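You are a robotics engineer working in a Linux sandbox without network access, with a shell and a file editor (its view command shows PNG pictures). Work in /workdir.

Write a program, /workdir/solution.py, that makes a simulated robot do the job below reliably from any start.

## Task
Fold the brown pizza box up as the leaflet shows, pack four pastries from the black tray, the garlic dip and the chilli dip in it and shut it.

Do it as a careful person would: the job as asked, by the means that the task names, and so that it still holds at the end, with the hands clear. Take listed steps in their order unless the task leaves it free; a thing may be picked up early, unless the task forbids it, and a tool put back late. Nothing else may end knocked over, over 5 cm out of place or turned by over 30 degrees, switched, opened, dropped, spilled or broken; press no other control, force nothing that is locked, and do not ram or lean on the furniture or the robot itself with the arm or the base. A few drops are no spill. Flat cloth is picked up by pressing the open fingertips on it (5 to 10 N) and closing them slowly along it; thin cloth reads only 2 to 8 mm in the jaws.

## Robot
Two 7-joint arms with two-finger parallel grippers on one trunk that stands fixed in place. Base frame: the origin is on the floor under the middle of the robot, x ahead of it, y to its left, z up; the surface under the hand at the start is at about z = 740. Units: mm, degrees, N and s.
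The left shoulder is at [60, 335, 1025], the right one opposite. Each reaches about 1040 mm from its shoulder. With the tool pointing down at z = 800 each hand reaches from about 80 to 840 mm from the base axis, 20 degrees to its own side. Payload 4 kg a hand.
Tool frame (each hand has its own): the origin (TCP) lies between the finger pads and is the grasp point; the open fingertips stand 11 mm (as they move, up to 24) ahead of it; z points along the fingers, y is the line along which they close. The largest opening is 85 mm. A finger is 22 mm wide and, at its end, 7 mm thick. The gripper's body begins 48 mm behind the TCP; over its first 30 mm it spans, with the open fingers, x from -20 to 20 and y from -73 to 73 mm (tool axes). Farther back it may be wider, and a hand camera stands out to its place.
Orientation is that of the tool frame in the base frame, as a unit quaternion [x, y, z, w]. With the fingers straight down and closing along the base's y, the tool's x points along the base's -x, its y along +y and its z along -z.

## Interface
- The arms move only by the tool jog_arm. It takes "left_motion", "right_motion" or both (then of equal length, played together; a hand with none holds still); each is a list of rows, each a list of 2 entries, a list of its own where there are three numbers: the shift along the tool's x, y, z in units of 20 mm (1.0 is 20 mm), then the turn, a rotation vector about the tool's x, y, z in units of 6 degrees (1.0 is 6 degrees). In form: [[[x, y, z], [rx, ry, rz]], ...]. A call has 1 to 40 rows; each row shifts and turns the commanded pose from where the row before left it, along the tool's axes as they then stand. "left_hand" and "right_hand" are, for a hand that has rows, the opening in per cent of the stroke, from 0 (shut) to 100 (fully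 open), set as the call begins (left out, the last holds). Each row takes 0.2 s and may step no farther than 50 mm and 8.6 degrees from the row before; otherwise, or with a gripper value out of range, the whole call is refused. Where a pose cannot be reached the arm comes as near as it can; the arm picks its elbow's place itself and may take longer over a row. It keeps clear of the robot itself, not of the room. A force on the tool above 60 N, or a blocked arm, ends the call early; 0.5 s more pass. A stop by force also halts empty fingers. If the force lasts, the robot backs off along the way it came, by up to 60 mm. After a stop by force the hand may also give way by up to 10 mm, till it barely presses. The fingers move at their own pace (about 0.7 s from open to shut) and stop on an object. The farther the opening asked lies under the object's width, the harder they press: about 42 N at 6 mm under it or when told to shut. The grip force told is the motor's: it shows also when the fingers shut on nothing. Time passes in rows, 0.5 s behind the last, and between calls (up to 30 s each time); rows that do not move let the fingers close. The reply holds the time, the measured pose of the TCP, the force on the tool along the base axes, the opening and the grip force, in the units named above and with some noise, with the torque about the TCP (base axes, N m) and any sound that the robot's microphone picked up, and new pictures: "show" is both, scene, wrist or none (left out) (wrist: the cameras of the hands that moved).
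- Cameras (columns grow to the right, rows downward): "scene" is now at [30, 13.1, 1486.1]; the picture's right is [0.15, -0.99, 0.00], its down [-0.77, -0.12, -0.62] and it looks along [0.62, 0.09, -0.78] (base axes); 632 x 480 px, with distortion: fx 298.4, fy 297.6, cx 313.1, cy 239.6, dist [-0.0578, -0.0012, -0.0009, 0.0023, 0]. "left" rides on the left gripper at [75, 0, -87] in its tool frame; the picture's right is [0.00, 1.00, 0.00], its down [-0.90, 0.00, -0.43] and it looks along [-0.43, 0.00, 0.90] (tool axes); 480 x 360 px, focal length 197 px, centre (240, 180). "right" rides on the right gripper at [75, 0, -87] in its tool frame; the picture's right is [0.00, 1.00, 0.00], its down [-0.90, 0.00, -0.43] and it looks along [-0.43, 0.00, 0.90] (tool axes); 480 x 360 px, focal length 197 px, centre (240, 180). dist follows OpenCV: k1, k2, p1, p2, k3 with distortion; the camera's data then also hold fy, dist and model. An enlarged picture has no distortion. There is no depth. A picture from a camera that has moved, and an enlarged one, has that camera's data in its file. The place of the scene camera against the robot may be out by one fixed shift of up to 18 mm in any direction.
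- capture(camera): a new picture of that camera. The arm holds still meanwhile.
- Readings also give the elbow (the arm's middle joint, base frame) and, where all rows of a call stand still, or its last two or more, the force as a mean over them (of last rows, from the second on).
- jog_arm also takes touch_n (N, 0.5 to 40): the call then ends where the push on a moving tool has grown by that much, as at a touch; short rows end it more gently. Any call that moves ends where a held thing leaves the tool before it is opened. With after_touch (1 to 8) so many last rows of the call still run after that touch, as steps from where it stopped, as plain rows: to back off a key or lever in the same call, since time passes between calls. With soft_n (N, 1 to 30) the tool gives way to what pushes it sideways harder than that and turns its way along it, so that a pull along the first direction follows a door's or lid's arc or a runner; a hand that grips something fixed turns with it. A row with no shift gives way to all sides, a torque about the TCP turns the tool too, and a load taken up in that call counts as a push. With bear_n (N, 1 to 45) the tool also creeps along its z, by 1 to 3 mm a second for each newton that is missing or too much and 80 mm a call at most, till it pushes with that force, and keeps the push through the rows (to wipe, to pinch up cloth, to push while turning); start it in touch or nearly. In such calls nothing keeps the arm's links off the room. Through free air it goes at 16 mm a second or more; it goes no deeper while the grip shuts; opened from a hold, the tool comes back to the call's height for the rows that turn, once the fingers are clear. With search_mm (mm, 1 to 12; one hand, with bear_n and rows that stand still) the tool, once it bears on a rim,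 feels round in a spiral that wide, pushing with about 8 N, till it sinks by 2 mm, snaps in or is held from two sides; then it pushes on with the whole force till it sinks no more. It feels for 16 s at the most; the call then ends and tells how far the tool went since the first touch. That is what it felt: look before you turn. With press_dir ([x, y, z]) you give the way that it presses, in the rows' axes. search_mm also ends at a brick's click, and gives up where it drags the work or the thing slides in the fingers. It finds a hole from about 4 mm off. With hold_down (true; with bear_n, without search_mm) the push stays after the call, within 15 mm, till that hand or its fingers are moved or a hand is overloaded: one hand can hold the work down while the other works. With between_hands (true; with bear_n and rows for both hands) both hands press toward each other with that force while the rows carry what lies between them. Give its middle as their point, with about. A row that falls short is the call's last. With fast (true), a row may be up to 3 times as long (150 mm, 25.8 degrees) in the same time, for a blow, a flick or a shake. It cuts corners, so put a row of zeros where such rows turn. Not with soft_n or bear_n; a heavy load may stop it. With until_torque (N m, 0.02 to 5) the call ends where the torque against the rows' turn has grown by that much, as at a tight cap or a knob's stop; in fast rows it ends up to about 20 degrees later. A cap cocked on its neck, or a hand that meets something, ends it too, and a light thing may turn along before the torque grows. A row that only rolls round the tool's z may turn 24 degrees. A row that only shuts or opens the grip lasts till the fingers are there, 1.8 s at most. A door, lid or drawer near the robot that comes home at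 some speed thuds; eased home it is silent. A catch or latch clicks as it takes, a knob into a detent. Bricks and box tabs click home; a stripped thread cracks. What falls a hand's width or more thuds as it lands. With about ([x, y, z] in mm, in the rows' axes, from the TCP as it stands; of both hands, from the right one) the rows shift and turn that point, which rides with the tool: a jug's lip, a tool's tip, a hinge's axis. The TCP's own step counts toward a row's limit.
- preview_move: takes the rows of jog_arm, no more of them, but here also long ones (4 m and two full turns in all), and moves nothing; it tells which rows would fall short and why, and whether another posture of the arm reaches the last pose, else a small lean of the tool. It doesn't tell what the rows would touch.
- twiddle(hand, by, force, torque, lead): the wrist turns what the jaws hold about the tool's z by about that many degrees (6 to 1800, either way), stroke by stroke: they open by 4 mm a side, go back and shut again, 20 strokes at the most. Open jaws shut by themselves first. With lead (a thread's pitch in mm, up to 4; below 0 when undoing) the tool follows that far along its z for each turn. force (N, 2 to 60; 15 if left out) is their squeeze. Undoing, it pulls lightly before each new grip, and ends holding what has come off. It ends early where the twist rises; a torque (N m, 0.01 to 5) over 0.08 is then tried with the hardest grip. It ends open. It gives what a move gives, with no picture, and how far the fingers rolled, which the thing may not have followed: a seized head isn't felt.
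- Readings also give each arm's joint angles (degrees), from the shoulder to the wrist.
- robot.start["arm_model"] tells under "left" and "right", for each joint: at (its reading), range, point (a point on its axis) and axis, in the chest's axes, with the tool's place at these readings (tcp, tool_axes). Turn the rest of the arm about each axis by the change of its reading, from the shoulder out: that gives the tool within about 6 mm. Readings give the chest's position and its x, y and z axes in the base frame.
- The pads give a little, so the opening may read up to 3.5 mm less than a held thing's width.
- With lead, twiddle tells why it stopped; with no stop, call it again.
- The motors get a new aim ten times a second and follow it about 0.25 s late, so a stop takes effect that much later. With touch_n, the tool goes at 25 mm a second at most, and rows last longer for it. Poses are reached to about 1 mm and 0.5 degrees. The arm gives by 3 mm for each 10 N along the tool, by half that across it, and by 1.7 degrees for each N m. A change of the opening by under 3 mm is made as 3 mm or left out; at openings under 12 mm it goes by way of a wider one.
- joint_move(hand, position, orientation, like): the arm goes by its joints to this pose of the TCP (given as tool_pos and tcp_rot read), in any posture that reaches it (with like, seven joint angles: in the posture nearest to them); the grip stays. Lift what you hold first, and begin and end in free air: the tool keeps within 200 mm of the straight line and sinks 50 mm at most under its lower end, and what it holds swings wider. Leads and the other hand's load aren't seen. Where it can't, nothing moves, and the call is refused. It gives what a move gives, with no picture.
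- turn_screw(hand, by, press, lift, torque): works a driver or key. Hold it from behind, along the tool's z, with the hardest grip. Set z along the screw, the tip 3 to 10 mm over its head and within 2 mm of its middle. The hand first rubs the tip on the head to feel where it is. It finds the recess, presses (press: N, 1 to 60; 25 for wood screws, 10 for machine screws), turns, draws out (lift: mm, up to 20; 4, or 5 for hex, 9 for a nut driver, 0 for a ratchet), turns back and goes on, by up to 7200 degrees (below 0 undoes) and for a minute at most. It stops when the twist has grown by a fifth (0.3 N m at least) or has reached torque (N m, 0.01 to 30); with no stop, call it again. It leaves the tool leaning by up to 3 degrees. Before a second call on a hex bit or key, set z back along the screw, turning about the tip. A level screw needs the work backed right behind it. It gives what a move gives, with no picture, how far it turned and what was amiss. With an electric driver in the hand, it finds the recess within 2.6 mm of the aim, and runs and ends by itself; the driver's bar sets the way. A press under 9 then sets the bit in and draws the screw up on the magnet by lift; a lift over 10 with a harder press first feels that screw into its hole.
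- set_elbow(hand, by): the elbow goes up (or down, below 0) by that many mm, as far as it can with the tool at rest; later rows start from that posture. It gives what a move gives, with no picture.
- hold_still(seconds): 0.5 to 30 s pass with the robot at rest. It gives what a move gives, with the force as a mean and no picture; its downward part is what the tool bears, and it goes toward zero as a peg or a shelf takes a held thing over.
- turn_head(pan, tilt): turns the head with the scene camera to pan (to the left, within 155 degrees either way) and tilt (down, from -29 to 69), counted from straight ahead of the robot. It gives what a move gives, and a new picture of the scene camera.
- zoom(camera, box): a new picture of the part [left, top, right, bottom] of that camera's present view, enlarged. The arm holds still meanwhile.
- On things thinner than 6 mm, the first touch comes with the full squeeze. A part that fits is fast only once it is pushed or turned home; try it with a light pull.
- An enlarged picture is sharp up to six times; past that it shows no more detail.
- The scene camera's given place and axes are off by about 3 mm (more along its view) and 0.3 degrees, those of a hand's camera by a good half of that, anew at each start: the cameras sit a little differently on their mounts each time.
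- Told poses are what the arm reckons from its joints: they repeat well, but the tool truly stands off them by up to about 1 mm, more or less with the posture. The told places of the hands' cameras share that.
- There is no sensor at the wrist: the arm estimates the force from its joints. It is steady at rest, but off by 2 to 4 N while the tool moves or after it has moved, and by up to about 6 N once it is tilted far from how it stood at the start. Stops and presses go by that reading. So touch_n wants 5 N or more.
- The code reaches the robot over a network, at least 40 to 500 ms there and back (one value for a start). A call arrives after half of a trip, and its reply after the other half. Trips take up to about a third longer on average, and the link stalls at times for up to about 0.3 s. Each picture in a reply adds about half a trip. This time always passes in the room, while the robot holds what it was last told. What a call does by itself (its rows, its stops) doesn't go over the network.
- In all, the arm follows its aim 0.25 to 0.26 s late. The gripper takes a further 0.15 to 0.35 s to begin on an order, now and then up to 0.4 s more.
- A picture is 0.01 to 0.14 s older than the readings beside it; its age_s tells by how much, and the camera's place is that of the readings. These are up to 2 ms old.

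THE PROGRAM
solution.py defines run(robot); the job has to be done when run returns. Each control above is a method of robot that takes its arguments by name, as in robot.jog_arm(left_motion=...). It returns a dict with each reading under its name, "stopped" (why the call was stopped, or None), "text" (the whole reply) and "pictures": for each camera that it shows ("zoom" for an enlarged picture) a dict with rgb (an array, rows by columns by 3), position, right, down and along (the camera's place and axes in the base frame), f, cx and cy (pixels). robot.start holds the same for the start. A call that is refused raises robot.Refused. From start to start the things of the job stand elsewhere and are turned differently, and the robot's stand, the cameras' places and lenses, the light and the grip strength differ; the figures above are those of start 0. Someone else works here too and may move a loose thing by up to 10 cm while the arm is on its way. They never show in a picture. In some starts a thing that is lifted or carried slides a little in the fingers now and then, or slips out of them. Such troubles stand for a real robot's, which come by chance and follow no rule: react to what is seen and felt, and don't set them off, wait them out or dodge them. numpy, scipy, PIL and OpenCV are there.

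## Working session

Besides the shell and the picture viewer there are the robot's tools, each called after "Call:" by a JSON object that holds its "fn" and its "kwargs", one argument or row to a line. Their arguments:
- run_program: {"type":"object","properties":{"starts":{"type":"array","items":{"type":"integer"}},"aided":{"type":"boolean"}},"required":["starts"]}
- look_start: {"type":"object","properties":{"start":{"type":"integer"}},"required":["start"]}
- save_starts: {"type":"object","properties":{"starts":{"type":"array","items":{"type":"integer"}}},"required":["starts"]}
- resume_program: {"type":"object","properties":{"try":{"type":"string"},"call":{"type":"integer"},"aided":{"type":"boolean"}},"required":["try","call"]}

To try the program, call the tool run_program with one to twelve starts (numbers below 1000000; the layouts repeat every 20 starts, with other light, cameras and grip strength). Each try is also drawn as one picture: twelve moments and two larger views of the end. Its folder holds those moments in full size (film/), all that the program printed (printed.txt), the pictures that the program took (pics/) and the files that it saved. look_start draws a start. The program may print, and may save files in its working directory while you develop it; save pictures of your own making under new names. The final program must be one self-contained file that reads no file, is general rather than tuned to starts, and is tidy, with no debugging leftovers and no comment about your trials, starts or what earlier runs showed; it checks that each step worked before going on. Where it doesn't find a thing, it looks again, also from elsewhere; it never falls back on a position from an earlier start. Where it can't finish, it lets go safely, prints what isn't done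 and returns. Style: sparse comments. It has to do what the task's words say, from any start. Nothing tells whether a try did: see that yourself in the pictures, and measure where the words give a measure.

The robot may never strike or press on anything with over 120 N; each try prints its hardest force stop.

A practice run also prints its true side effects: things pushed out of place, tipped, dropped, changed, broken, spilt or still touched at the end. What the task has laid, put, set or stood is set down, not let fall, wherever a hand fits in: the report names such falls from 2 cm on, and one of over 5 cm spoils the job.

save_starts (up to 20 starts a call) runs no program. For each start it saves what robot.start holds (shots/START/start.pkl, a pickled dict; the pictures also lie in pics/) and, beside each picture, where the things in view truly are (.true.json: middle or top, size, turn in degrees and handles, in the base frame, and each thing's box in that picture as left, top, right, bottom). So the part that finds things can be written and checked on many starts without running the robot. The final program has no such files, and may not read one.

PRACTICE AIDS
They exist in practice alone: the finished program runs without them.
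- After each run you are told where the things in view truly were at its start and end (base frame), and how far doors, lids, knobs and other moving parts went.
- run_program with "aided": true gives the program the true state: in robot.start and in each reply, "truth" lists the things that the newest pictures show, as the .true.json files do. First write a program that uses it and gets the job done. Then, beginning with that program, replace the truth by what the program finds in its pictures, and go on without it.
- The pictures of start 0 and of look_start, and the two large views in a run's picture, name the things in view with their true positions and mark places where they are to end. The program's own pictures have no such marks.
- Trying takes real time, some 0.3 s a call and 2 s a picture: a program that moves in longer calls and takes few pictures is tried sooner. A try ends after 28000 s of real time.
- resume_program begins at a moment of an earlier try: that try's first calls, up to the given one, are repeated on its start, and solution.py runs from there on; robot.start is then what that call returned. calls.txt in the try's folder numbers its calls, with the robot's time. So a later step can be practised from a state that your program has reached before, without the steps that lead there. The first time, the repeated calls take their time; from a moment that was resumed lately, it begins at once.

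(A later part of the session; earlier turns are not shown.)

```bash
cd /workdir; cat src/d_job.py
```

```text
ALL = list(PANELS)
OUTLINE = np.vstack([EDGES[name][0] for name in ALL])
# What must be clear of other things while the walls are folded, and while the lid is: card and fingers.
WALLS_ROOM = np.vstack([OUTLINE, dotted(V(-55, 202, 0), V(-25, 202, 0)), dotted(V(165, -130, 0), V(165, 130, 0))])
LID_ROOM = np.vstack([OUTLINE[OUTLINE[:, 1] < -135], dotted(V(-20, -365, 0), V(20, -365, 0)),
                      dotted(V(-105, 110, 0), V(105, 110, 0)), dotted(V(170, -270, 0), V(170, 90, 0))])
KINDS = ('pastry', 'garlic dip', 'chilli dip')
# Kind, x, y and the hand's azimuth in the box.
SLOTS = (('pastry', -54, -32, 0), ('pastry', -50, 28, 90), ('pastry', 0, 28, 90), ('pastry', 50, 28, 90),
         ('garlic dip', 50, -44, 90), ('chilli dip', 2, -44, 0))


class Leaf:
    """A panel that a closed hand pushes round its crease from outside."""

    def __init__(self, box, crease, out, size, height=0):
        self.box, self.crease, self.out, self.size = box, V(*crease, CARD / 2 + height), V(*out, 0), size

    def along(self, angle):
        return self.out * cos(angle) + Z * sin(angle)

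    def inward(self, angle):
        return self.box.vec(*self.along(angle + 90))

    def finger(self, angle, azimuth, lean, depth=14):
        """The pose at which the fingers touch the panel at this angle, reaching `depth` past its edge."""
        R = orient(azimuth, *lean)

        def half(direction):
            return 11 * abs(R[:, 0] @ direction) + 7 * abs(R[:, 1] @ direction)
        face = max(angle, heading(-V(R[:, 2] @ self.out, R[2, 2])))
        normal = self.along(face + 90)
        edge = self.crease + self.size * self.along(angle) - CARD / 2 * self.along(angle + 90) - half(normal) * normal
        if angle < 90:
            depth = min(depth, (edge[2] - half(Z) - 3) / sin(face))
        return self.box.pose(edge - depth * self.along(face), azimuth, lean)


def fingers(thing, azimuth, opening):
    """Points on the table that open fingers cover round a thing."""
    points = V(*itertools.product((-11, 0, 11), [side * (opening / 2 + more) for side in (1, -1) for more in (0, 9)], [0]))
    return thing[:2] + (points @ rot(Z, azimuth).T)[:, :2]


def turnable(hand, azimuths):
    """These azimuths as the wrist can reach them."""
    azimuths = [wrap(azimuth + 30 * SIDE[hand]) - 30 * SIDE[hand] for azimuth in azimuths]
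    return [azimuth for azimuth in azimuths if -185 <= azimuth * SIDE[hand] <= 125]


def breadth(kind, thing, endways=False):
    """How wide a thing is between the fingers."""
    if kind == 'pastry':
        return 66 if endways else (36, 23, 36)[int(thing[3])]
    return 40.5 if thing[3] == UPSIDE_DOWN else 44


def rolling(kind, thing, azimuth, lean, height):
    """The pose that holds a thing by its middle, with the wrist leaning away from the camera's side."""
    return pose((*thing[:2], TABLE + height), azimuth, -lean * V(cos(azimuth), sin(azimuth)),
                (0, 0, tips(breadth(kind, thing, True)) - 4))


class Job:
    def __init__(self, robot):
        self.arms = Arms(robot)
        self.head = self.fix = self.view = self.box = self.edge = self.room = self.lost = None
        self.angles, self.overfold, self.packed = {}, {}, []
        self.retry = self.last_try = False

    @property
    def hands(self):
        """The hand by the front wall and the hand by the lid."""
        return HANDS[::self.box.front]

    def angle(self, name):
        return self.angles.get(name, 0)

    def scene(self, point, half):
        size = V(1, .75) * min(310, self.head.f * half / ((point - self.head.eye) @ self.head.axes[2]))
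        middle = np.clip(self.head.project(point), size, V(*self.head.rgb.shape[1::-1]) - size)
        window = np.r_[middle - size, middle + size].astype(int).tolist()
        return View(self.arms.call('zoom', camera='scene', box=window)['pictures']['zoom'], self.fix)

    def park(self):
        for hand in sorted(HANDS, key=lambda hand: -SIDE[hand] * self.arms.aim[hand][1]):
            self.arms.swing(hand, V(330, 520 * SIDE[hand], 1080, 0, 0, 0))

    def aside(self):
        """Takes both hands out of the camera's way."""
        ways, height = {}, TABLE + max(130, corners(self.angles, ALL)[:, 2].max() + 55)
        for hand, y in zip(self.hands, (210, -400 if self.angle('inner') else -250)):
            aim = self.arms.aim[hand]
            ways[hand] = [within_reach(hand, shift(aim, max(0, height - aim[2]) * Z)),
                          np.r_[self.box.point(0, y)[:2], height, aim[3], 0, 10 * SIDE[hand]]]
        self.arms.go(ways)

    def survey(self):
        """Finds the blank, the table's edge and the things round it, and sets the scene camera by the hands' cameras."""
        arms, self.fix = self.arms, None
        self.park()
        self.head = View(arms.call('turn_head', pan=0, tilt=55)['pictures']['scene'])
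        for half, reach, turn in ((430, 180, 45), (600, 320, 90)):
            view = self.scene(V(480, -20, TABLE), half)
            seen, score, _ = max((fit(view, Frame(480, 0, 0, front), {}, ALL, reach, turn) for front in (1, -1)),
                                 key=lambda found: found[1])
            if score > .45:
                break
        middle = seen.point(0, -70)
        seen, _, lift = fit(self.scene(middle, 320), seen, {}, ALL, 12, 3, depth=True)
        table, close = self.scene(V(520, 0, TABLE), 760), []
        for turned in (self.edge_hands(seen)):
            arms.go({hand: [V(min(middle[0], 560), middle[1] + 130 * SIDE[hand], 1050,
                              -180 * SIDE[hand] * (hand == turned), 0, 0)] for hand in HANDS}, widths=dict.fromkeys(HANDS, 85))
            for hand in HANDS:
                left = 15 if (hand == 'left') == (hand == turned) else 145
                view = View(arms.call('zoom', camera=hand, box=[left, 0, left + 320, 240])['pictures']['zoom'])
                found = fit(view, seen, {}, ALL, 30, 1.5)[0]
                close.append(np.r_[found.centre[:2], found.yaw])
        close = np.array(close)
        if norm(close[:, :2] - close[:, :2].mean(0)).max() > 8:
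            raise Trouble('the cameras disagree on where the blank lies')
        self.box = Frame(*close.mean(0), seen.front)
        turn = rot(Z, self.box.yaw - seen.yaw)
        self.fix = turn, self.box.centre - turn @ (seen.centre + lift * Z)
        table.correct(self.fix)
        self.edge = table_edge(table)
        self.room = Room(table, self.edge)

    @staticmethod
    def edge_hands(box):
        """The hand that tips the blank over the table's edge, and the hand that folds the far side."""
        return HANDS[::1 if box.centre[1] < 40 else -1]

    def locate(self, unsure=()):
        """Finds the box again, by the panels whose angles are known; tells how far it has moved."""
        names = [name for name in ALL if not any(name in family(other) for other in unsure)]
        for reach, turn in ((110, 15), (200, 45)):
            self.view = self.scene(self.box.point(0, -70), reach + 200)
            near = fit(self.view, self.box, self.angles, names, 16, 3)
            far = fit(self.view, self.box, self.angles, names, reach, turn)
            box, score, _ = far if far[1] > 1.2 * near[1] else near
            moved = norm(box.centre - self.box.centre) + 2 * abs(box.yaw - self.box.yaw)
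            if score > (.18 if moved < 25 else .32):
                self.box = box
                return moved
        raise Trouble('the box was not found')

    def measure(self, names, ranges):
        self.angles = gauge(self.view, self.box, self.angles, ranges, names)

    def measure_panel(self, name):
        """A low panel shows by its outline, an upright one by its cut edge."""
        low = gauge(self.view, self.box, self.angles, {name: np.arange(0, 53, 2.)}, family(name))
        high = gauge(self.view, self.box, self.angles, {name: np.arange(50, 116.)}, [name], crest)
        for ear in family(name)[1:]:
            high = gauge(self.view, self.box, high, {ear: np.arange(-60, 120, 2.)}, [ear], crest)
        low_fit, high_fit = (match(self.view, self.box, angles, family(name)) for angles in (low, high))
        self.angles = high if high_fit > .7 * low_fit else low

    def measure_lid(self):
        """Finds out whether the box stands on its floor or lies on its lid, and how far the back wall is up."""
        start, known, found = self.box, self.angles, []
        for tipped, unsure in ((0, ['back']), (1, ['front', 'far side', 'near side'])):
            self.box, self.angles = start, {**known, 'floor': tipped * known['back']}
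            with contextlib.suppress(Trouble):
                self.locate(unsure)
                trials = [{**known, 'floor': tipped * back, 'back': back} for back in np.arange(0, 66, .75)]
                angles = max(trials, key=lambda trial: match(self.view, self.box, trial, ALL))
                found.append((match(self.view, self.box, angles, ALL), self.box, angles))
        if not found:
            raise Trouble('the box was not found')
        _, self.box, self.angles = max(found, key=lambda entry: entry[0])

    def demand(self, name, wanted, needed):
        """Checks a crease; one that sprang back too far is folded further the next time."""
        angle = self.angle(name)
        if angle < (needed if self.last_try else wanted):
            if angle > needed - 20:
                self.overfold[name] = min(14, self.overfold.get(name, 0) + (wanted + 3 - angle) / .6)
            raise Trouble(f'the {name} stands at {angle:.0f} degrees')

    def hover(self, hand, make, width=None, unsure=()):
        """Keeps the hand at the pose make(box) until the box is seen to lie still."""
        for _ in range(3):
            self.arms.move(hand, make(self.box), width=width)
            if self.locate(unsure) < 8:
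                return
        raise Trouble('the box keeps moving')

    def hold(self, hand, box, spot, azimuth, lean, force=28, width=85):
        """Presses the card on the table with open fingers."""
        tool = box.pose((*spot, CARD), azimuth, lean, (0, 0, tips(width)))
        self.arms.move(hand, shift(tool, 90 * Z), width=width)
        self.arms.move(hand, shift(tool, 8 * Z))
        self.arms.move(hand, self.arms.pressing(hand, tool, -force * Z), step=5)
        return tool

    def unhold(self, hand, tool, height=100):
        self.arms.move(hand, tool, shift(tool, 3 * Z), *[shift(tool, z * Z) for z in (6, 20, height)],
                       width=min(85, self.arms.width(hand) + 4))

    def pinch(self, hand, make, opening, least, most, unsure=()):
        self.hover(hand, lambda box: drawn_back(make(box), 70), opening, unsure)
        tool = make(self.box)
        self.arms.move(hand, tool, step=25)
        self.arms.grip(hand, 0, 4)
        self.arms.taken_at[hand] = tool[2]
        if not least < self.arms.width(hand) < most:
            raise Trouble('the wall is not between the fingers')

    def push_over(self, hand, leaf, azimuth, lean, start, end, forces, seconds, back):
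        """Folds a panel well past where it is to stay, lets the crease set and eases off."""
        arms = self.arms
        arms.move(hand, *[arms.pressing(hand, leaf.finger(angle, azimuth, lean),
                                        np.interp(angle, (start, 130, max(end, 131)), forces) * leaf.inward(angle))
                          for angle in np.linspace(start, end, 16)], step=10)
        arms.wait(seconds)
        way = [leaf.finger(angle, azimuth, lean) for angle in np.linspace(end - 10, back, 7)]
        arms.move(hand, *way, shift(way[-1], 20 * Z), shift(way[-1], 80 * Z), step=30)

    def bend(self, hand, name, leaf, azimuth, lean, end, forces, seconds, back):
        """Comes down outside a panel that already stands up a little, and folds it."""
        start = max(20, self.angle(name) - 15)
        outside = shift(leaf.finger(start, azimuth, lean), 12 * leaf.box.vec(*leaf.out))
        self.arms.move(hand, shift(outside, 75 * Z), outside, width=0)
        self.push_over(hand, leaf, azimuth, lean, start, end + self.overfold.get(name, 0), forces, seconds, back)

    def free_place(self, start, outline, xs, yaw=0):
        """The frame with the most room for this outline that the box can slide to."""
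        def worth(frame):
            between = start.moved(*(frame.centre - start.centre)[:2] / 2, (frame.yaw - start.yaw) / 2)
            return (min(20, self.room.clearance(frame.place(outline))) - .03 * abs(frame.centre[1] - start.centre[1])
                    + .5 * min(5, self.room.clearance(between.place(outline))) - .04 * abs(frame.centre[0] - 480))
        return max((Frame(x, start.centre[1] + y, yaw, start.front) for x in xs for y in span(130, 4)), key=worth)

    def work_place(self, outline):
        return self.free_place(self.box, outline, self.edge + 152 + np.arange(0, 160, 6))

    def slide_to_edge(self):
        """Drags the flat blank with both hands until its near side overhangs the table."""
        arms, holder, gap = self.arms, self.edge_hands(self.box)[0], self.edge - PLATE
        x, slack = 153 + max(self.edge - 115, PLATE + .17 * gap), np.clip(.11 * gap, 3.5, 7)

        def finger(hand, frame, height=0):
            point = frame.point(45, 165 if hand == self.hands[0] else -290, CARD + height)
            return pose(point, SIDE[holder] * (90 if hand == holder else 180))

        def hover(frame, *heights):
            return {hand: [finger(hand, frame, height) for height in heights] for hand in HANDS}

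        def press(frames, force):
            return {hand: [arms.pressing(hand, finger(hand, frame), force) for frame in frames] for hand in HANDS}
        for _ in range(8):
            arms.go(hover(self.box, 35), widths=dict.fromkeys(HANDS, 0))
            if self.locate() > 12:
                continue
            start, way = self.box, [self.box]
            for share in (.35, .7, 1):
                way.append(self.free_place(way[-1], OUTLINE, [x + (1 - share) * (start.centre[0] - x)],
                                           (1 - share) * start.yaw))
            off = way[-1].centre - start.centre
            if abs(off[0]) < slack and abs(off[1]) < 14 and abs(start.yaw) < .3 * slack:
                return arms.go(hover(start, 100))
            way = [start.moved(*1.1 * (frame.centre - start.centre)[:2], 1.1 * (frame.yaw - start.yaw)) for frame in way[1:]]
            arms.go(hover(start, 6))
            arms.go(press([start], -9 * Z), step=4)
            arms.go(press(way, -9 * Z + 3 * unit(off)), step=9)
            arms.go(hover(way[-1], 3, 20), step=8)
            self.box = start.moved(*off[:2], -start.yaw)
        raise Trouble("the blank does not slide to the table's edge")

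    def far_side(self):
        """Rocks the blank on the table's edge, so that a finger fits under its far side, and folds that."""
        arms, flat = self.arms, self.angle('far side') < 12
        if flat:
            self.slide_to_edge()
        holder, folder = self.edge_hands(self.box)
< truncated lines 281-668 >
...[marks[:, 2], floor, np.r_[floor[1:], 0], np.r_[0, floor[:-1]]], 0)
        self.arms.move(hand, *[within_reach(hand, mark) for mark in marks], tool, **options)

    def room_for(self, tool, opening, load=11):
        """How far the hand, and a load of this half length in it, stays from the box at this pose."""
        card = self.box.place(rims(self.angles))
        x, y, z = ((card - tool[:3]) @ orient(*tool[3:])).T
        behind = tips(opening) - z
        half_x = np.interp(behind, (25, 35, 41, 100, 104, 170), (load, 11, 20, 20, 38, 48))
        half_y = (np.interp(behind, (0, 35, 51, 88), (7, 14, 31, 62)) + opening * np.interp(behind, (45, 88), (.5, .13)))
        hand = np.max([abs(x) - half_x, abs(y) - half_y, -behind], 0)
        camera = np.max([abs(x - 65) - 32, abs(y) - 28, z + 62], 0)
        return min(hand.min(), camera.min())

    def best_grip(self, hand, kind, thing, azimuth, others):
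        """The pose, opening and width of the grip that keeps best clear of the box and of other things."""
        if kind == 'pastry':
            ways = ((False, (0, 180)), (True, (90, -90)))
        else:
            ways = ((False, (90, -90) if thing[3] == ON_SIDE else range(0, 360, 15)),)
        grips = []
        for endways, turns in ways:
            width = breadth(kind, thing, endways)
            for turn, more in itertools.product(turnable(hand, thing[2] + V(*turns)), (18, 12, 7)):
                covered = fingers(thing, turn, width + more)
                over_rim = (abs(self.room.clearance(covered[:, None]) + 5) < 11).any()
                tool = within_reach(hand, pose((*thing[:2], TABLE + 8 + 5 * over_rim), turn, at=tips(width) * Z), 50)
                room = min(gap(covered, others), self.room_for(tool, width + more) + 2)
                worth = min(4, room) - 3 * endways - .1 * over_rim + .01 * more - .002 * abs(turn - azimuth)
                grips.append((worth, tool, width + more, width))
        return max(grips, key=lambda grip: grip[0])[1:]

    def grip_lightly(self, hand, kind, tool, opening, width):
        """Closes in one go to a little under the thing's width, which squeezes a pastry by about 4 N."""
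        arms = self.arms
        arms.move(hand, np.r_[tool[:2], arms.aim[hand][2], tool[3:]], drawn_back(tool, 45), width=opening)
        arms.move(hand, drawn_back(tool, 30), tool, step=10, **({} if self.lost is None else {'touch_n': 7}))
        arms.grip(hand, width - (5.5 if kind == 'pastry' else 4.5))
        arms.taken_at[hand] = tool[2]
        if arms.squeeze(hand) < .8:
            raise Trouble('nothing is between the fingers')

    def set_down(self, hand, tool, opening):
        self.arms.move(hand, shift(tool, 8 * Z), touch_n=8)
        self.arms.taken_at.pop(hand)
        self.arms.move(hand, shift(tool, 3 * Z), tool)
        self.arms.grip(hand, opening)
        self.arms.move(hand, drawn_back(tool, 25), step=20)

    def way_to_roll(self, hand, kind, thing, others):
        """The hand's azimuth for rolling a thing where it lies, or None if there is no room for that."""
        if (self.room.clearance(thing[None]) > 58 and gap(thing[None, :2], others) > 58
                and self.edge + 55 < thing[0] < self.edge + 270):
            turn = wrap(thing[2], 180) if kind == 'pastry' else thing[2]
            for azimuth in turnable(hand, (turn - 90, turn + 90)):
                poses = [rolling(kind, thing, azimuth, lean, 13) for lean in (-35, 10, 52)]
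                if all(268 < wrist_reach(hand, tool) < 705 and self.room_for(tool, 82) > 8 for tool in poses):
                    return azimuth
        return None

    def roll(self, hand, kind, thing, azimuth):
        """Turns a fallen thing onto its next face."""
        heights = (13, 19) if kind == 'pastry' else (13.5, 22)
        before, after = heights[::-1] if thing[3] == ON_SIDE else heights
        width, held = breadth(kind, thing, True), functools.partial(rolling, kind, thing, azimuth)
        self.travel(hand, held(0, 70))
        self.grip_lightly(hand, kind, held(-35, before), width + 16, width)
        self.arms.move(hand, held(-35, 31), held(52, 31), step=8, turn=6)
        self.set_down(hand, held(52, after), width + 14)
        self.arms.move(hand, drawn_back(held(52, after), 60), held(0, 70))

    def free_spot(self, hand, kind, thing, others):
        """Where to lay a thing to grip it again: on its tray if it is upright there, else where it can be rolled."""
        def worth(spot):
            body = np.vstack([fingers(spot, spot[2], 16), fingers(spot, spot[2] + 90, 46)])
            around = np.vstack([body, fingers(spot, spot[2], 48), fingers(spot, spot[2] + 90, 74)])
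            return min(6, gap(around, others)) - max(0, 12 + self.room.clearance(body[:, None]).max())
        if thing[3] == UPRIGHT and self.room.clearance(thing[None]) < 0:
            spots = [thing + V(*offset, 0, 0) for offset in itertools.product(span(90, 3), repeat=2)]
            spot = max(spots, key=lambda spot: worth(spot) - .03 * norm(spot - thing))
            if worth(spot) > 2:
                return spot
        spots = [V(x, y, 0, thing[3]) for x in self.edge + np.arange(75, 255, 15) for y in span(555, 15)]
        for spot in sorted(spots, key=lambda spot: norm(spot[:2] - thing[:2])):
            if all(self.way_to_roll(hand, kind, spot + V(x, y, 0, 0), others) is not None
                   for x, y in ((-10, -10), (10, 10), (-10, 10), (10, -10))):
                return spot
        raise Trouble(f'there is no room to turn the {kind} over')

    def ground(self, spot):
        """The point of the table, the tray or the box's floor at this spot."""
        point = V(*spot[:2], TABLE)
        return point + Z * (CARD if self.in_box(spot) else 3.5 * (self.room.clearance(point[None]) < 0))

    def placing(self, thing, tool, spot, azimuth):
        """The pose at this azimuth that puts a thing, gripped at the pose `tool`, on this spot."""
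        turn = rot(Z, azimuth - tool[3])
        return np.r_[self.ground(spot) + turn @ (tool[:3] - self.ground(thing)), azimuth, turn[:2, :2] @ tool[4:]]

    def take(self, hand, kind, thing, azimuth):
        """Grips a thing, after moving it clear or turning it upright if need be. Gives where it lay and the grip."""
        others = []
        for _ in range(9):
            tool, opening, _ = self.best_grip(hand, kind, thing, azimuth, others)
            back = 18 * (self.room_for(tool, opening) > 20)
            self.travel(hand, shift(tool, rot(Z, tool[3]) @ V(-back, 0, 50)), width=opening, show='wrist')
            view, fallen = self.wrist_view(hand), self.lost is not None or thing[3] != UPRIGHT
            seen = self.outside(kind, view, thing, (130, 130), 1., fallen)
            if not seen:
                raise Trouble(f'the {kind} is not where it was seen')
            before, thing = thing, seen[0]
            others = [(name, other) for name in KINDS for other in find(name, view, *thing[:2, None] + span(130, 1.))
                      if norm(other[:2] - thing[:2]) > 28]
            if norm(thing[:2] - before[:2]) > 12:
                continue
            tool, opening, width = self.best_grip(hand, kind, thing, azimuth, others)
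            if thing[3] == UPRIGHT and width == breadth(kind, thing):
                self.grip_lightly(hand, kind, tool, opening, width)
                return thing, tool
            way = None if thing[3] == UPRIGHT else self.way_to_roll(hand, kind, thing, others)
            if thing[3] != UPRIGHT:
                self.lost = thing
            if way is not None:
                self.roll(hand, kind, thing, way)
                continue
            spot = self.free_spot(hand, kind, thing, others)
            ends = turnable(hand, tool[3] + spot[2] - thing[2] + V(0, 180))
            place = self.placing(thing, tool, spot, min(ends, key=lambda end: abs(end - tool[3])))
            self.grip_lightly(hand, kind, tool, opening, width)
            self.arms.rise(hand, 33, step=12)
            self.travel(hand, shift(place, 33 * Z), step=25)
            self.set_down(hand, place, width + 10)
            thing = V(*spot[:2], thing[2] + place[3] - tool[3], thing[3])
        raise Trouble(f'the {kind} cannot be gripped')

    def carry_to_wall(self, hand, place):
        """Carries a thing low over the table, round the lid if need be, to the wall nearest to its place."""
        start, (x, y, _) = self.arms.aim[hand], self.box.local(place[:3])
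        end = corners(self.angles, family('lid'))[:, 1].min() - 85
        along = self.box.local(start[:3])[1]
        gates = ([(x, 132, place[3])] if along > 0 else
                 [(150, end, self.box.yaw)] * int(along < end) + [(150, y, self.box.yaw)])
        way = [start] + [shift(self.placing(start, start, self.box.point(x, y), turn), 3 * Z) for x, y, turn in gates]
        way = [within_reach(hand, mark) for a, b in zip(way, way[1:]) for mark in np.linspace(a, b, 9)[1:]]
        if all(self.room_for(mark, 44, 34) > 3 and wrist_reach(hand, mark) < 712 for mark in way):
            self.arms.move(hand, *way, step=30)

    def filled(self, hand, slot):
        """Whether the hand's camera sees the thing in its place."""
        spot = self.box.point(*slot[1:3])
        for height in (45, 40):
            self.arms.rise(hand, height, show='wrist')
            things = find(slot[0], self.wrist_view(hand), *spot[:2, None] + span(70, 1.), fallen=height == 40)
            if any(norm(thing[:2] - spot[:2]) < 16 for thing in things):
                return True
        return False

    def pack(self, slot):
        kind, x, y, azimuth = slot
        if self.retry:
            self.aside()
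            self.locate(['back'])
        thing = next((things[0] for things in self.looks(kind) if things), None)
        if thing is None:
            raise Trouble(f'no {kind} was found')
        hand = self.hand_for(thing)
        try:
            thing, tool = self.take(hand, kind, thing, self.box.yaw + self.box.front * azimuth * (hand == self.hands[0]))

            def in_slot():
                return self.placing(thing, tool, self.box.point(x, y), self.box.yaw + self.box.front * azimuth)
            self.arms.rise(hand, 33, step=12)
            self.carry_to_wall(hand, in_slot())
            self.locate(['back'])
            self.travel(hand, shift(in_slot(), 62 * Z), step=25)
            if self.arms.squeeze(hand) < .5:
                raise Trouble(f'the {kind} has slipped out')
            self.set_down(hand, in_slot(), breadth(kind, thing) + 7)
            if not self.filled(hand, slot):
                raise Trouble(f'the {kind} is not in its place in the box')
        except Trouble:
            self.lost = self.arms.aim[hand]
            raise
        self.packed.append(slot)
        self.lost = None

    def shut(self):
        """One hand closes the lid and backs the box; the other stops the box in front, then tucks the flap in."""
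        arms, (front, back) = self.arms, self.hands

        def jaws(y, z, lean):
            return self.box.pose((0, y, z), 0, (0, -lean), (0, -42.5, tips(85)))

        def pushing(angle):
            radius, off = np.interp(angle, (0, 30, 63), (75, 70, 60)), np.interp(angle, (0, 42), (6, 1.3))
            return jaws(-81.5 + radius * sin(angle) - off * cos(angle), 52.3 + radius * cos(angle) + off * sin(angle), 48)

        def embracing(angle):
            lean = 90 - angle + np.degrees(np.arcsin((1.3 + 34.3 * sin(angle) - 2 * cos(angle)) / 85))
            return jaws(-83.5 + 85 * cos(lean), 18 + 85 * sin(lean), lean)

        def nail(y, z, lean=18):
            return self.box.pose((0, y, z), 90, (0, lean), (-11, 0, tips(0)))
        self.travel(back, np.r_[self.box.point(0, -400, 160), self.box.yaw, 0, 0], width=85)
        self.travel(front, nail(109, 115, 30), width=0)
        self.locate(['back'])
        self.measure(family('back'), {'back': np.arange(15, 72, 1.5), 'lid': np.arange(0, 70 if self.retry else 9, 3.)})
        R, t = folded(self.angles)['lid']
        _, end_y, end_z = R @ V(0, -285.5, 0) + t
        low = min(end_z - 28, 127)
        arms.move(back, jaws(end_y - 90, low + 20, 48))
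        arms.move(front, nail(109, 115, 30), nail(99, 35, 30))
        arms.move(front, nail(84, 35, 30), step=6)
        arms.move(back, jaws(end_y - 40, low, 48))
        arms.move(back, jaws(end_y + 10, low, 48), jaws(max(end_y + 10, -181), 127, 48), step=12)
        arms.move(back, *[pushing(angle) for angle in np.linspace(0, 56, 8)], embracing(63), embracing(67), step=12)
        arms.move(front, nail(112, 45, 30), nail(118, 105, 25), step=12)
        arms.move(front, nail(95, 105), nail(75, 92), nail(58, 84), step=6)
        arms.go({front: [nail(59, 73), nail(61, 62)], back: [embracing(74), embracing(82)]}, step=4, turn=2)
        arms.move(back, embracing(86), step=4, turn=2)
        arms.move(front, nail(85, 66), step=5)
        arms.move(front, nail(120, 130))
        arms.move(back, embracing(90), arms.pressing(back, embracing(90), -6 * Z), step=3, turn=2)
        arms.move(back, shift(embracing(90), self.box.vec(0, -6, 6)), shift(embracing(90), self.box.vec(0, -20, 30)), step=5)
        arms.rise(back, 80)
        self.angles.update({'back': 90, 'lid': 90, 'flap': 88, 'far back ear': 90, 'near back ear': 90})
        self.aside()
        self.locate(['lid'])
        self.measure(family('lid'), {'lid': np.arange(10, 100.)})
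        self.demand('lid', 80, 80)

    def steps(self):
        return [('find the blank', self.survey), ('fold the far side', self.far_side), ('fold the near side', self.near_side),
                ('fold the ears', self.ears), ('raise the front wall', self.raise_front),
                ('fold its inner wall', self.close_front), ('lock the tabs', self.lock_front),
                ('raise the back wall', self.back_wall), ('crease the lid', self.lay_on_lid),
                *[(f'fold the {name}', functools.partial(self.lid_panel, name)) for name in ('near wing', 'far wing', 'flap')],
                ('stand the box up', self.stand_up),
                *[(f'pack a {slot[0]}', functools.partial(self.pack, slot)) for slot in SLOTS], ('shut the lid', self.shut)]

    def attempt(self, step, tries=4):
        """Does a step, again if need be; gives what went wrong in the end, or None."""
        for number in range(tries):
            self.retry, self.last_try = number > 0, number == tries - 1
            try:
                return step()
            except (Trouble, self.arms.robot.Refused) as trouble:
                problem = str(trouble)
                self.arms.let_go()
        return problem


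def run(robot):
    job = Job(robot)
    steps = job.steps()
    for done, (name, step) in enumerate(steps):
        problem = job.attempt(step)
        if problem:
            print(f"Could not {name}: {problem}. Not done: {'; '.join(name for name, _ in steps[done:])}.")
            return
    print('The box is folded, packed and shut.')
```

```bash
cd /workdir; sed -n 274,670p src/d_job.py
```

```text
    def far_side(self):
        """Rocks the blank on the table's edge, so that a finger fits under its far side, and folds that."""
        arms, flat = self.arms, self.angle('far side') < 12
        if flat:
            self.slide_to_edge()
        holder, folder = self.edge_hands(self.box)
        mirror, lever = SIDE[holder], min(30, self.edge - PLATE - 17)

        def side():
            return Leaf(self.box.facing(mirror), (101.5, -30), (1, 0), 51)

        def rocker(lean):
            edge = V(self.edge, self.box.centre[1] + 35 * mirror, TABLE)
            return pose(edge + rot(Y, min(lean, 0)) @ V(95.5 - lever, 0, CARD), 90 * mirror, (lean, 4 * mirror),
                        (11, 49.5 * mirror, tips(85)))
        lean = easiest(folder, [(26, -k) for k in range(14, 40, 2)],
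                       lambda lean: [shift(side().finger(35, 180, lean), 30 * X)])
        held, under = rocker(4), side().finger(36, 180, lean, 22)
        if flat:
            arms.go({holder: [shift(rocker(-16), 70 * Z), shift(rocker(-16), 14 * Z)],
                     folder: [shift(under, V(24, 0, 90))]}, widths={holder: 85, folder: 0})
            arms.move(holder, arms.pressing(holder, rocker(-16), -8 * Z), step=2.5)
            arms.move(folder, shift(under, 24 * X))
            arms.move(folder, under, step=6)
            if arms.force(folder) > 9:
                raise Trouble('the finger does not get under the far side')
            stages = ((-13, 14, 37, 0), (-10, 26, 38, 4), (-5, 34, 41, 7), (0, 36, 43, 8), (4, 36, 45, 8))
            arms.go({holder: [arms.pressing(holder, rocker(tilt), -load * Z) for tilt, load, _, _ in stages],
                     folder: [arms.pressing(folder, side().finger(angle, 180, lean, 20), push * side().inward(50))
                              for _, _, angle, push in stages]}, step=3, turn=1.5)
            self.locate(['far side'])
            self.push_over(folder, side(), 180, lean, 48, 150, (7, 6, 24), 8, 75)
        else:
            arms.move(holder, shift(held, 90 * Z), shift(held, 8 * Z), width=85)
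            arms.move(holder, arms.pressing(holder, held, -36 * Z), step=5)
            self.bend(folder, 'far side', side(), 180, lean, 150, (3, 6, 24), 8, 75)
        self.unhold(holder, held)
        self.aside()
        self.locate(['far side'])
        self.measure_panel('far side')
        self.demand('far side', 83, 76)

    def lift_near_side(self):
        """Carries the blank back onto the table by its far side, and tilts it while the near side is held flat."""
        arms, (front, back) = self.arms, self.hands

        def jaws(box, tilt=0, lean=0, height=0):
            corner = V(-101.5 + 203 * cos(tilt), 40, 203 * sin(tilt) + height)
            return box.pose(corner + 22 * V(sin(lean), 0, cos(lean)), 90, (lean, 18))
        goal = self.work_place(WALLS_ROOM)
        arms.go({front: [shift(jaws(self.box), 90 * Z)], back: [goal.pose((-60, -200, 140), 180, (0, -10))]},
                widths={front: 50, back: 85})
        self.pinch(front, lambda box: shift(jaws(box), 2 * X), 50, 1, 8)
        arms.move(front, jaws(self.box, height=2), jaws(goal, height=2), jaws(goal), step=12, turn=3)
        self.box = goal
        self.locate()
        box, slip = self.box, jaws(goal) - jaws(self.box)
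        held = self.hold(back, box, (-122, -35), 180, (0, -2), 25)
        arc = [jaws(box, tilt, -.35 * tilt) + slip for tilt in np.linspace(0, 46, 9)]
        arms.move(front, *arc[1:], step=14)
        arms.wait(6)
        self.unhold(back, held, 60)
        arms.move(back, shift(held, box.vec(-10, -40, 110)))
        arms.move(front, *arc[-2::-1], step=14)
        arms.release(front, 50)
        arms.rise(front, 80)
        self.angles['near side'] = 24

    def near_side(self):
        if self.angle('near side') < 14:
            self.lift_near_side()
        holder, folder = HANDS[::1 if self.box.centre[1] > 0 else -1]

        def side():
            return Leaf(self.box.facing(SIDE[holder]), (-101.5, -45), (-1, 0), 51)
        lean = easiest(folder, [(-12, -k) for k in (15, 10, 5)], lambda lean: [shift(side().finger(20, 0, lean), -12 * X)])
        self.aside()
        self.arms.go({holder: [side().box.pose((15, 25, 110), 0, (3, 2))], folder: [shift(side().finger(20, 0, lean), 100 * Z)]})
        self.locate(['near side'])
        held = self.hold(holder, side().box, (15, 25), 0, (3, 2))
        self.bend(folder, 'near side', side(), 0, lean, 149, (1, 5, 24), 8, 75)
        self.unhold(holder, held)
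        self.aside()
        self.locate(['near side'])
        self.measure_panel('near side')
        self.demand('near side', 83, 76)

    def fold_ear(self, hand, name, sx, sy, end):
        def finger(angle, lean=0):
            along, ahead = V(-sx * sin(angle), sy * cos(angle), 0), V(-sx * cos(angle), -sy * sin(angle), 0)
            half = 11 * abs(ahead[0]) + 8 * abs(ahead[1])
            return self.box.pose(V(104 * sx, 79 * sy, np.interp(angle, (55, 100), (18, 26))) + 35 * along - (half + CARD / 2) * ahead, 0, (lean, 3 * sy))
        start, end = min(self.angle(name), 70) - 32, end + self.overfold.get(name, 0)
        lean = easiest(hand, LEANS, lambda lean: [finger(start, lean), finger(0, lean), shift(finger(start, lean), 55 * Z)])
        self.arms.move(hand, shift(finger(start, lean), 55 * Z), finger(start, lean), width=0)
        self.arms.move(hand, *[finger(angle, lean) for angle in np.linspace(start + 12, end, 15)], step=12)
        self.arms.wait(4)
        way = [finger(angle, lean) for angle in np.linspace(end - 15, 50, 6)]
        self.arms.move(hand, *way, shift(way[-1], 20 * Z), shift(way[-1], 55 * Z), step=30)

    def ears(self):
        # The front ears stay short of square, so that the front wall guides them in.
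        ends = (('front', 1, 124, 58), ('back', -1, 150, 70))
        for (end, sy, reach, wanted), (folder, holder) in zip(ends, (self.hands, self.hands[::-1])):
            todo = [(f'{where} {end} ear', sx) for where, sx in (('far', 1), ('near', -1))
                    if self.angle(f'{where} {end} ear') < wanted]
            if todo:
                self.arms.go({folder: [self.box.pose((40, 130 * sy, 100), 0, (0, 8 * sy))],
                              holder: [self.box.pose((0, -140 * sy, 100), 90, (0, -8 * sy))]}, widths={folder: 0, holder: 85})
                self.locate()
                held = self.hold(holder, self.box, (0, -140 * sy), 90, (0, -8 * sy), 20)
                for name, sx in todo:
                    self.fold_ear(folder, name, sx, sy, reach)
                    self.angles[name] = .57 * reach
                self.unhold(holder, held)
        self.aside()
        self.locate([name for name in ALL if 'ear' in name.split()])
        for side in ('far side', 'near side'):
            self.measure_panel(side)
        for (end, _, _, wanted), where in itertools.product(ends, ('far', 'near')):
            self.demand(f'{where} {end} ear', wanted, 45)

    def measure_front(self):
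        self.aside()
        self.locate(['front'])
        self.measure(family('front'), {'front': np.arange(0, 91, 6.), 'rim': np.arange(0, 91, 15.),
                                       'inner': np.arange(0, 91, 10.)})

    def raise_front(self):
        """Raises the front wall and creases its rim and inner wall, with closed fingers: an open one would curl."""
        arms, (front, back) = self.arms, self.hands

        def chain():
            return Leaf(self.box, (-40, 81.5), (0, 1), 107)

        def wall(box):
            return box.pose((-102, 10, 24), -90, (0, -12))

        def nail(y, z, lean):
            return self.box.pose((-40, y, z), 0, (0, lean))
        arms.go({front: [shift(chain().finger(16, -90, (0, 48), 22), self.box.vec(0, 25, 100))],
                 back: [shift(wall(self.box), 90 * Z)]}, widths={front: 0, back: 55})
        self.pinch(back, wall, 55, 1, 8, ['front'])
        under = chain().finger(16, -90, (0, 48), 22)
        arms.move(back, shift(wall(self.box), self.box.vec(7, 0, 60)), step=12)
        arms.move(front, shift(under, self.box.vec(0, 22, 100)), shift(under, self.box.vec(0, 22, 12)))
        arms.move(front, shift(under, self.box.vec(0, 4, 7)), under, step=8)
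        arms.move(back, shift(wall(self.box), self.box.vec(2, 0, 12)), step=8)
        arms.release(back, 45)
        arms.rise(back, 70)
        held = self.hold(back, self.box, (0, -22), -90, (0, -25), 26)
        self.locate(['front'])
        arms.move(front, *[arms.pressing(front, chain().finger(angle, np.interp(angle, (30, 80), (-90, 0)),
                                                               (0, np.interp(angle, (15, 88), (48, 12)))),
                                         3 * chain().inward(angle)) for angle in np.linspace(18, 88, 10)], step=12)
        roll = ((79, 91, 12, -4, -1), (68, 86, 12, -3, -3), (60, 76, 12, -2, -5), (55, 64, 12, 0, -5), (54, 55, 12, 0, -7),
                (54, 42, 10, 2, -8), (55, 29, 6, 4, -7), (58, 20, 2, 5, -5))
        arms.move(front, *[arms.pressing(front, nail(y, z, lean), self.box.vec(0, fy, fz)) for y, z, lean, fy, fz in roll], step=5)
        arms.wait(1.5)
        arms.move(front, nail(48, 35, 8), nail(45, 60, 12), nail(60, 115, 12), step=12)
        self.unhold(back, held)
        self.measure_front()

    def close_front(self):
        """Straddles the front wall, presses its inner wall down over the ears and squeezes the two together."""
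        arms, (front, back) = self.arms, self.hands

        def jaws(y, z, lean=0):
            return self.box.pose((0, y, z), 0, (0, lean), (0, 24.5, tips(42)))
        arms.move(front, jaws(135, 120, 28), width=42)
        held = self.hold(back, self.box, (0, -22), -90, (0, -25), 26)
        arms.move(front, jaws(135, 64, 28))
        arms.move(front, jaws(45, 64, 28), step=10)
        arms.move(front, *[arms.pressing(front, jaws(y, z, lean), self.box.vec(0, fy, fz))
                           for y, z, lean, fy, fz in ((44, 50, 26, 0, -3), (43, 36, 18, 1, -5), (42, 20, 8, 4, -4), (42, 8, 0, 4, -2))],
                  step=5)
        self.unhold(back, held)
        arms.clicks = 0
        for _ in range(5):
            arms.grip(front, 0, 6)
            width = arms.width(front)
            if width < 14:
                break
            arms.grip(front, width + 4)
        arms.grip(front, 45)
        arms.rise(front, 80, step=25)
        if not 5 < width < 14:
            raise Trouble('the inner wall does not close')
        self.angles.update({'front': 90, 'rim': 88, 'inner': 92, 'far side': 90, 'near side': 90,
                            'far front ear': 90, 'near front ear': 90})

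    def lock_front(self):
        """Presses the rim until the inner wall's tabs click into the floor."""
        arms, (front, back) = self.arms, self.hands
        arms.go({front: [self.box.pose((-50, 90, 100), 0)], back: [self.box.pose((0, -240, 130), 0, (0, -4))]}, widths={front: 0})
        self.locate(['rim'])
        for x in (-50, 50):
            tool = self.box.pose((x, 78, 53), 0)
            arms.move(front, shift(tool, 25 * Z), shift(tool, 5 * Z))
            arms.move(front, arms.pressing(front, tool, -22 * Z), step=3)
            arms.move(front, shift(tool, 25 * Z), step=10)
        arms.rise(front, 30)
        if not arms.clicks and not self.last_try:
            raise Trouble('the tabs have not clicked')

    def take_front(self):
        """Pinches the front wall of the standing or tipped box. Gives the grip's pose for any tip about the back crease."""
        arms, hand = self.arms, self.hands[0]

        def jaws(box, lean, tip=0):
            turn = box.axes @ rot(X, tip) @ box.axes.T
            point = box.point(0, -81.5) + turn @ box.vec(0, 159.5, 16)
            R = turn @ orient(box.yaw, *box.vec(lean, 0)[:2])
            return posed(point - tips(0) * R[:, 2], R, box.yaw)
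        lean = easiest(hand, LEANS, lambda lean: [jaws(self.box, lean), drawn_back(jaws(self.box, lean, 42), 70)])
        self.pinch(hand, lambda box: jaws(box, lean, self.angle('floor')), 40, 5, 14, ['back'] * (not self.angle('floor')))
        goal = self.work_place(LID_ROOM)
        if not self.angle('floor') and norm(goal.centre - self.box.centre) + 3 * abs(self.box.yaw) > 18:
            arms.move(hand, shift(jaws(self.box, lean), Z), shift(jaws(goal, lean), Z), jaws(goal, lean), step=12, turn=3)
            self.box = goal
            self.locate(['back'])
            return functools.partial(jaws, goal, lean)
        return functools.partial(jaws, self.box, lean)

    def tip(self, jaws, angle):
        """Turns the pinched box about its back crease, and lets go."""
        arms, hand = self.arms, self.hands[0]
        arms.move(hand, *map(jaws, np.linspace(self.angle('floor'), angle, 8)[1:]), step=9)
        self.angles['floor'] = angle
        arms.release(hand, 40)
        arms.move(hand, drawn_back(arms.aim[hand], 80), step=25)
        self.aside()
        self.measure_lid()

    def back_wall(self):
        """Raises the back wall by the lid's end, then presses it home against the ears."""
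        arms, (front, back), lean = self.arms, self.hands, (0, -46)
        arms.go({front: [self.box.pose((0, 78, 100), 0)], back: [self.box.pose((0, -380, 130), 90, lean)]},
                widths={front: 40, back: 0})
        level, box = self.take_front()(), self.box
        chain, wall = Leaf(box, (0, -81.5), (0, -1), 247), Leaf(box, (0, -81.5), (0, -1), 51)
        under = chain.finger(7, 90, lean, 22)
        arms.move(front, level + np.r_[box.vec(0, 2.3, .5), 0, box.vec(0, 8)[:2]], step=5, turn=2)
        arms.move(back, shift(under, box.vec(0, -25, 100)), shift(under, box.vec(0, -25, 3)))
        arms.move(back, under, step=8)
        arms.move(front, arms.pressing(front, level, -5 * Z), step=5, turn=2)
        sweep = [chain.finger(angle, np.interp(angle, (30, 80), (90, 0)), lean, 26) for angle in np.linspace(9, 84, 13)]
        slide = [chain.finger(angle, 0, lean, depth) for angle, depth in ((85, 110), (86, 205))]
        arms.move(back, *sweep, *slide, step=16)
        arms.go({front: [arms.pressing(front, level, box.vec(0, -14, -5))],
                 back: [arms.pressing(back, wall.finger(90, 0, lean, 10), box.vec(0, 16))]}, step=3)
        arms.wait(5)
        arms.go({front: [level], back: [slide[-1]]}, step=4)
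        arms.move(back, *slide[::-1], *sweep[:4:-1], shift(sweep[5], box.vec(0, -50, 50)), step=25)
        arms.release(front, 40)
        arms.rise(front, 70)
        self.angles['back'] = 40
        self.aside()
        self.measure_lid()
        self.demand('back', 30, 20)

    def start_crease(self, name, azimuth, reach):
        """Pinches a flat panel of the raised lid from the lid's end, and turns it about its crease."""
        arms, hand, sx = self.arms, self.hands[1], PANELS[name][1][0]
        spot = V(121 * sx, -243 if sx else -301, CARD / 2)

        def jaws(skew, angle=0):
            R, t = folded({**self.angles, name: angle})[name]
            x, z = (self.box.axes @ R @ rot(Z, skew) @ axis for axis in (X * cos(azimuth), Y))
            return posed(self.box.place(R @ spot + t) - tips(0) * z, np.c_[x, np.cross(z, x), z],
                         self.box.yaw + self.box.front * azimuth)
        skew = easiest(hand, LEANS[:13], lambda skew: [jaws(skew), drawn_back(jaws(skew), 120), jaws(skew, reach)])
        arms.move(hand, drawn_back(jaws(skew), 120), drawn_back(jaws(skew), 50), width=36)
        arms.move(hand, jaws(skew), step=14)
        arms.grip(hand, 0, 4)
        if not 1 < arms.width(hand) < 8:
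            arms.grip(hand, 36)
            raise Trouble(f'the {name} is not between the fingers')
        arms.move(hand, *[jaws(skew, angle) for angle in np.linspace(0, reach, 9)[1:]], turn=6)
        self.angles[name] = .55 * reach
        arms.wait(3)
        arms.move(hand, *[jaws(skew, angle) for angle in np.linspace(reach, .55 * reach, 5)[1:]])
        arms.grip(hand, 24)
        arms.move(hand, drawn_back(arms.aim[hand], 120), step=25)

    def stand_up(self):
        if self.retry:
            self.aside()
            self.measure_lid()
        if self.angle('floor'):
            self.tip(self.take_front(), 0)
        if self.angle('floor'):
            raise Trouble('the box still lies on its lid')

    def lay_on_lid(self):
        """Starts the creases of the wings and the flap, and tips the box so that the table backs the lid."""
        self.stand_up()
        jaws = self.take_front()
        self.measure(family('back'), {'back': self.angle('back') + span(6, .75)})
        for name, azimuth, reach in (('far wing', 0, 80), ('near wing', 180, 80), ('flap', 180, 56)):
            if self.angle(name) < 15:
                self.start_crease(name, azimuth, reach)
        self.arms.move(self.hands[1], np.r_[self.box.point(0, -430, 230), self.arms.aim[self.hands[1]][3], 0, 0])
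        self.tip(jaws, self.angle('back') - 2)
        if not self.angle('floor'):
            raise Trouble('the box does not lie on its lid')

    def lid_panel(self, name):
        """Folds a wing or the flap while the other hand presses the lid on the table."""
        arms, (sx, sy, _) = self.arms, PANELS[name][1]
        holder, folder = self.hands[::-1 if sx < 0 else 1]
        if sx:
            spot, y = ((0, -175), -245) if sx > 0 else ((10, -270), -202)
            crease, azimuth, leans = (97 * sx, y), 90 + 90 * sx, [(k * sx, -20 * sx) for k in (12, 9, 6, 3)]
            fold, limits = (158, (3, 8, 9), 8, 60), (88, 78)
        else:
            # The flap stays short of square: pressing on the front wall, it keeps the lid shut.
            spot, crease, azimuth, leans = (0, -190), (0, -286), 90, [(0, -42)]
            fold, limits = (102, (7, 9, 10), 1, 40), (46, 35)

        def leaf():
            return Leaf(self.box, crease, (sx, sy), 42)
        if self.retry:
            self.aside()
            self.measure_lid()
        if self.angle(name) < 15 or not self.angle('floor'):
            self.lay_on_lid()
        lean = easiest(folder, leans, lambda lean: [shift(leaf().finger(25, azimuth, lean), 12 * sx * X)])
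        slant = (0, -10 if sx < 0 else 15)
        arms.go({holder: [self.box.pose((*spot, 175), 90, slant)], folder: [shift(leaf().finger(25, azimuth, lean), 165 * Z)]},
                widths={holder: 85, folder: 0})
        self.locate(['front', name])
        held = self.hold(holder, self.box, spot, 90, slant, 28)
        self.bend(folder, name, leaf(), azimuth, lean, *fold)
        self.unhold(holder, held)
        self.aside()
        self.locate(['front', name])
        self.measure_panel(name)
        self.demand(name, *limits)

    def in_box(self, spot):
        return (abs(self.box.local(V(*spot[:2], TABLE))[:2]) < (100, 80)).all()

    def outside(self, kind, view, middle, halves, step, fallen):
        """The things of this kind in the picture that are not packed yet, the nearest to the middle first."""
        things = find(kind, view, middle[0] + span(halves[0], step), middle[1] + span(halves[1], step), fallen)
        packed = [self.box.point(*slot[1:3])[:2] for slot in self.packed]
        return sorted((thing for thing in things if thing[0] > self.edge and all(norm(thing[:2] - at) > 20 for at in packed)),
                      key=lambda thing: norm(thing[:2] - middle[:2]))

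    def hand_for(self, spot):
        """Gives the hand on this spot's side, and takes the other away from the box."""
        hand, other = HANDS[::1 if spot[1] > self.box.centre[1] - 80 * self.box.front else -1]
        if abs(self.arms.aim[other][1] - self.box.centre[1]) < 380:
            away = V(min(self.box.centre[0], 520), self.box.centre[1] + 430 * SIDE[other], TABLE + 150)
            self.travel(other, np.r_[away, self.arms.aim[other][3], 0, 0])
        return hand

    def look_from_above(self, kind, spot):
        hand, spot = self.hand_for(spot), V(*spot[:2], TABLE + 150)
        spot[2] = max(spot[2], self.headroom(spot))
        self.travel(hand, within_reach(hand, np.r_[spot, 0, 0, 0]), width=85, show='wrist')
        return self.outside(kind, self.wrist_view(hand), spot, (160, 160), 1.5, True)

    def look_from_afar(self, kind, side, fallen):
        middle = V(self.edge + 250, 340 * side, TABLE)
        things = self.outside(kind, self.scene(middle, 370), middle, (270, 370), 1.5, fallen)
        return sorted((thing for thing in things if not self.in_box(thing)),
                      key=lambda thing: (thing[3] != UPRIGHT, norm(thing[:2] - self.box.centre[:2])))

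    def looks(self, kind):
        """Looks where a thing was lost, then on its usual side, on the other, and where the box may hide it."""
        usual = 1 if kind == 'pastry' else -1
        if self.lost is not None:
            yield self.look_from_above(kind, self.lost)
        yield from (self.look_from_afar(kind, side, False) for side in (usual, -usual))
        self.park()
        yield from (self.look_from_afar(kind, side, True) for side in (usual, -usual))
        yield from (self.look_from_above(kind, self.box.point(x, y)) for x, y in ((0, 0), (160, 0), (160, -230), (0, -330)))

    def wrist_view(self, hand):
        return View(self.arms.read['pictures'][hand])

    def headroom(self, points):
        """The least height at which a hand clears the box's walls and its raised lid at these places."""
        lid, (x, y, _) = corners(self.angles, family('lid')), self.box.local(points).T
        by_lid = (abs(x) < 210) & (y < -60) & (y > lid[:, 1].min() - 110)
        return TABLE + np.where(by_lid, lid[:, 2].max() + 42, np.where((abs(x) < 190) & (abs(y) < 170), 92, 0))

    def travel(self, hand, tool, **options):
        """Goes to a pose, over the box where that is in the way."""
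        marks = np.linspace(self.arms.aim[hand], tool, 13)
        floor = self.headroom(marks[:, :3])
        marks[:, 2] = np.max([marks[:, 2], floor, np.r_[floor[1:], 0], np.r_[0, floor[:-1]]], 0)
        self.arms.move(hand, *[within_reach(hand, mark) for mark in marks], tool, **options)
```

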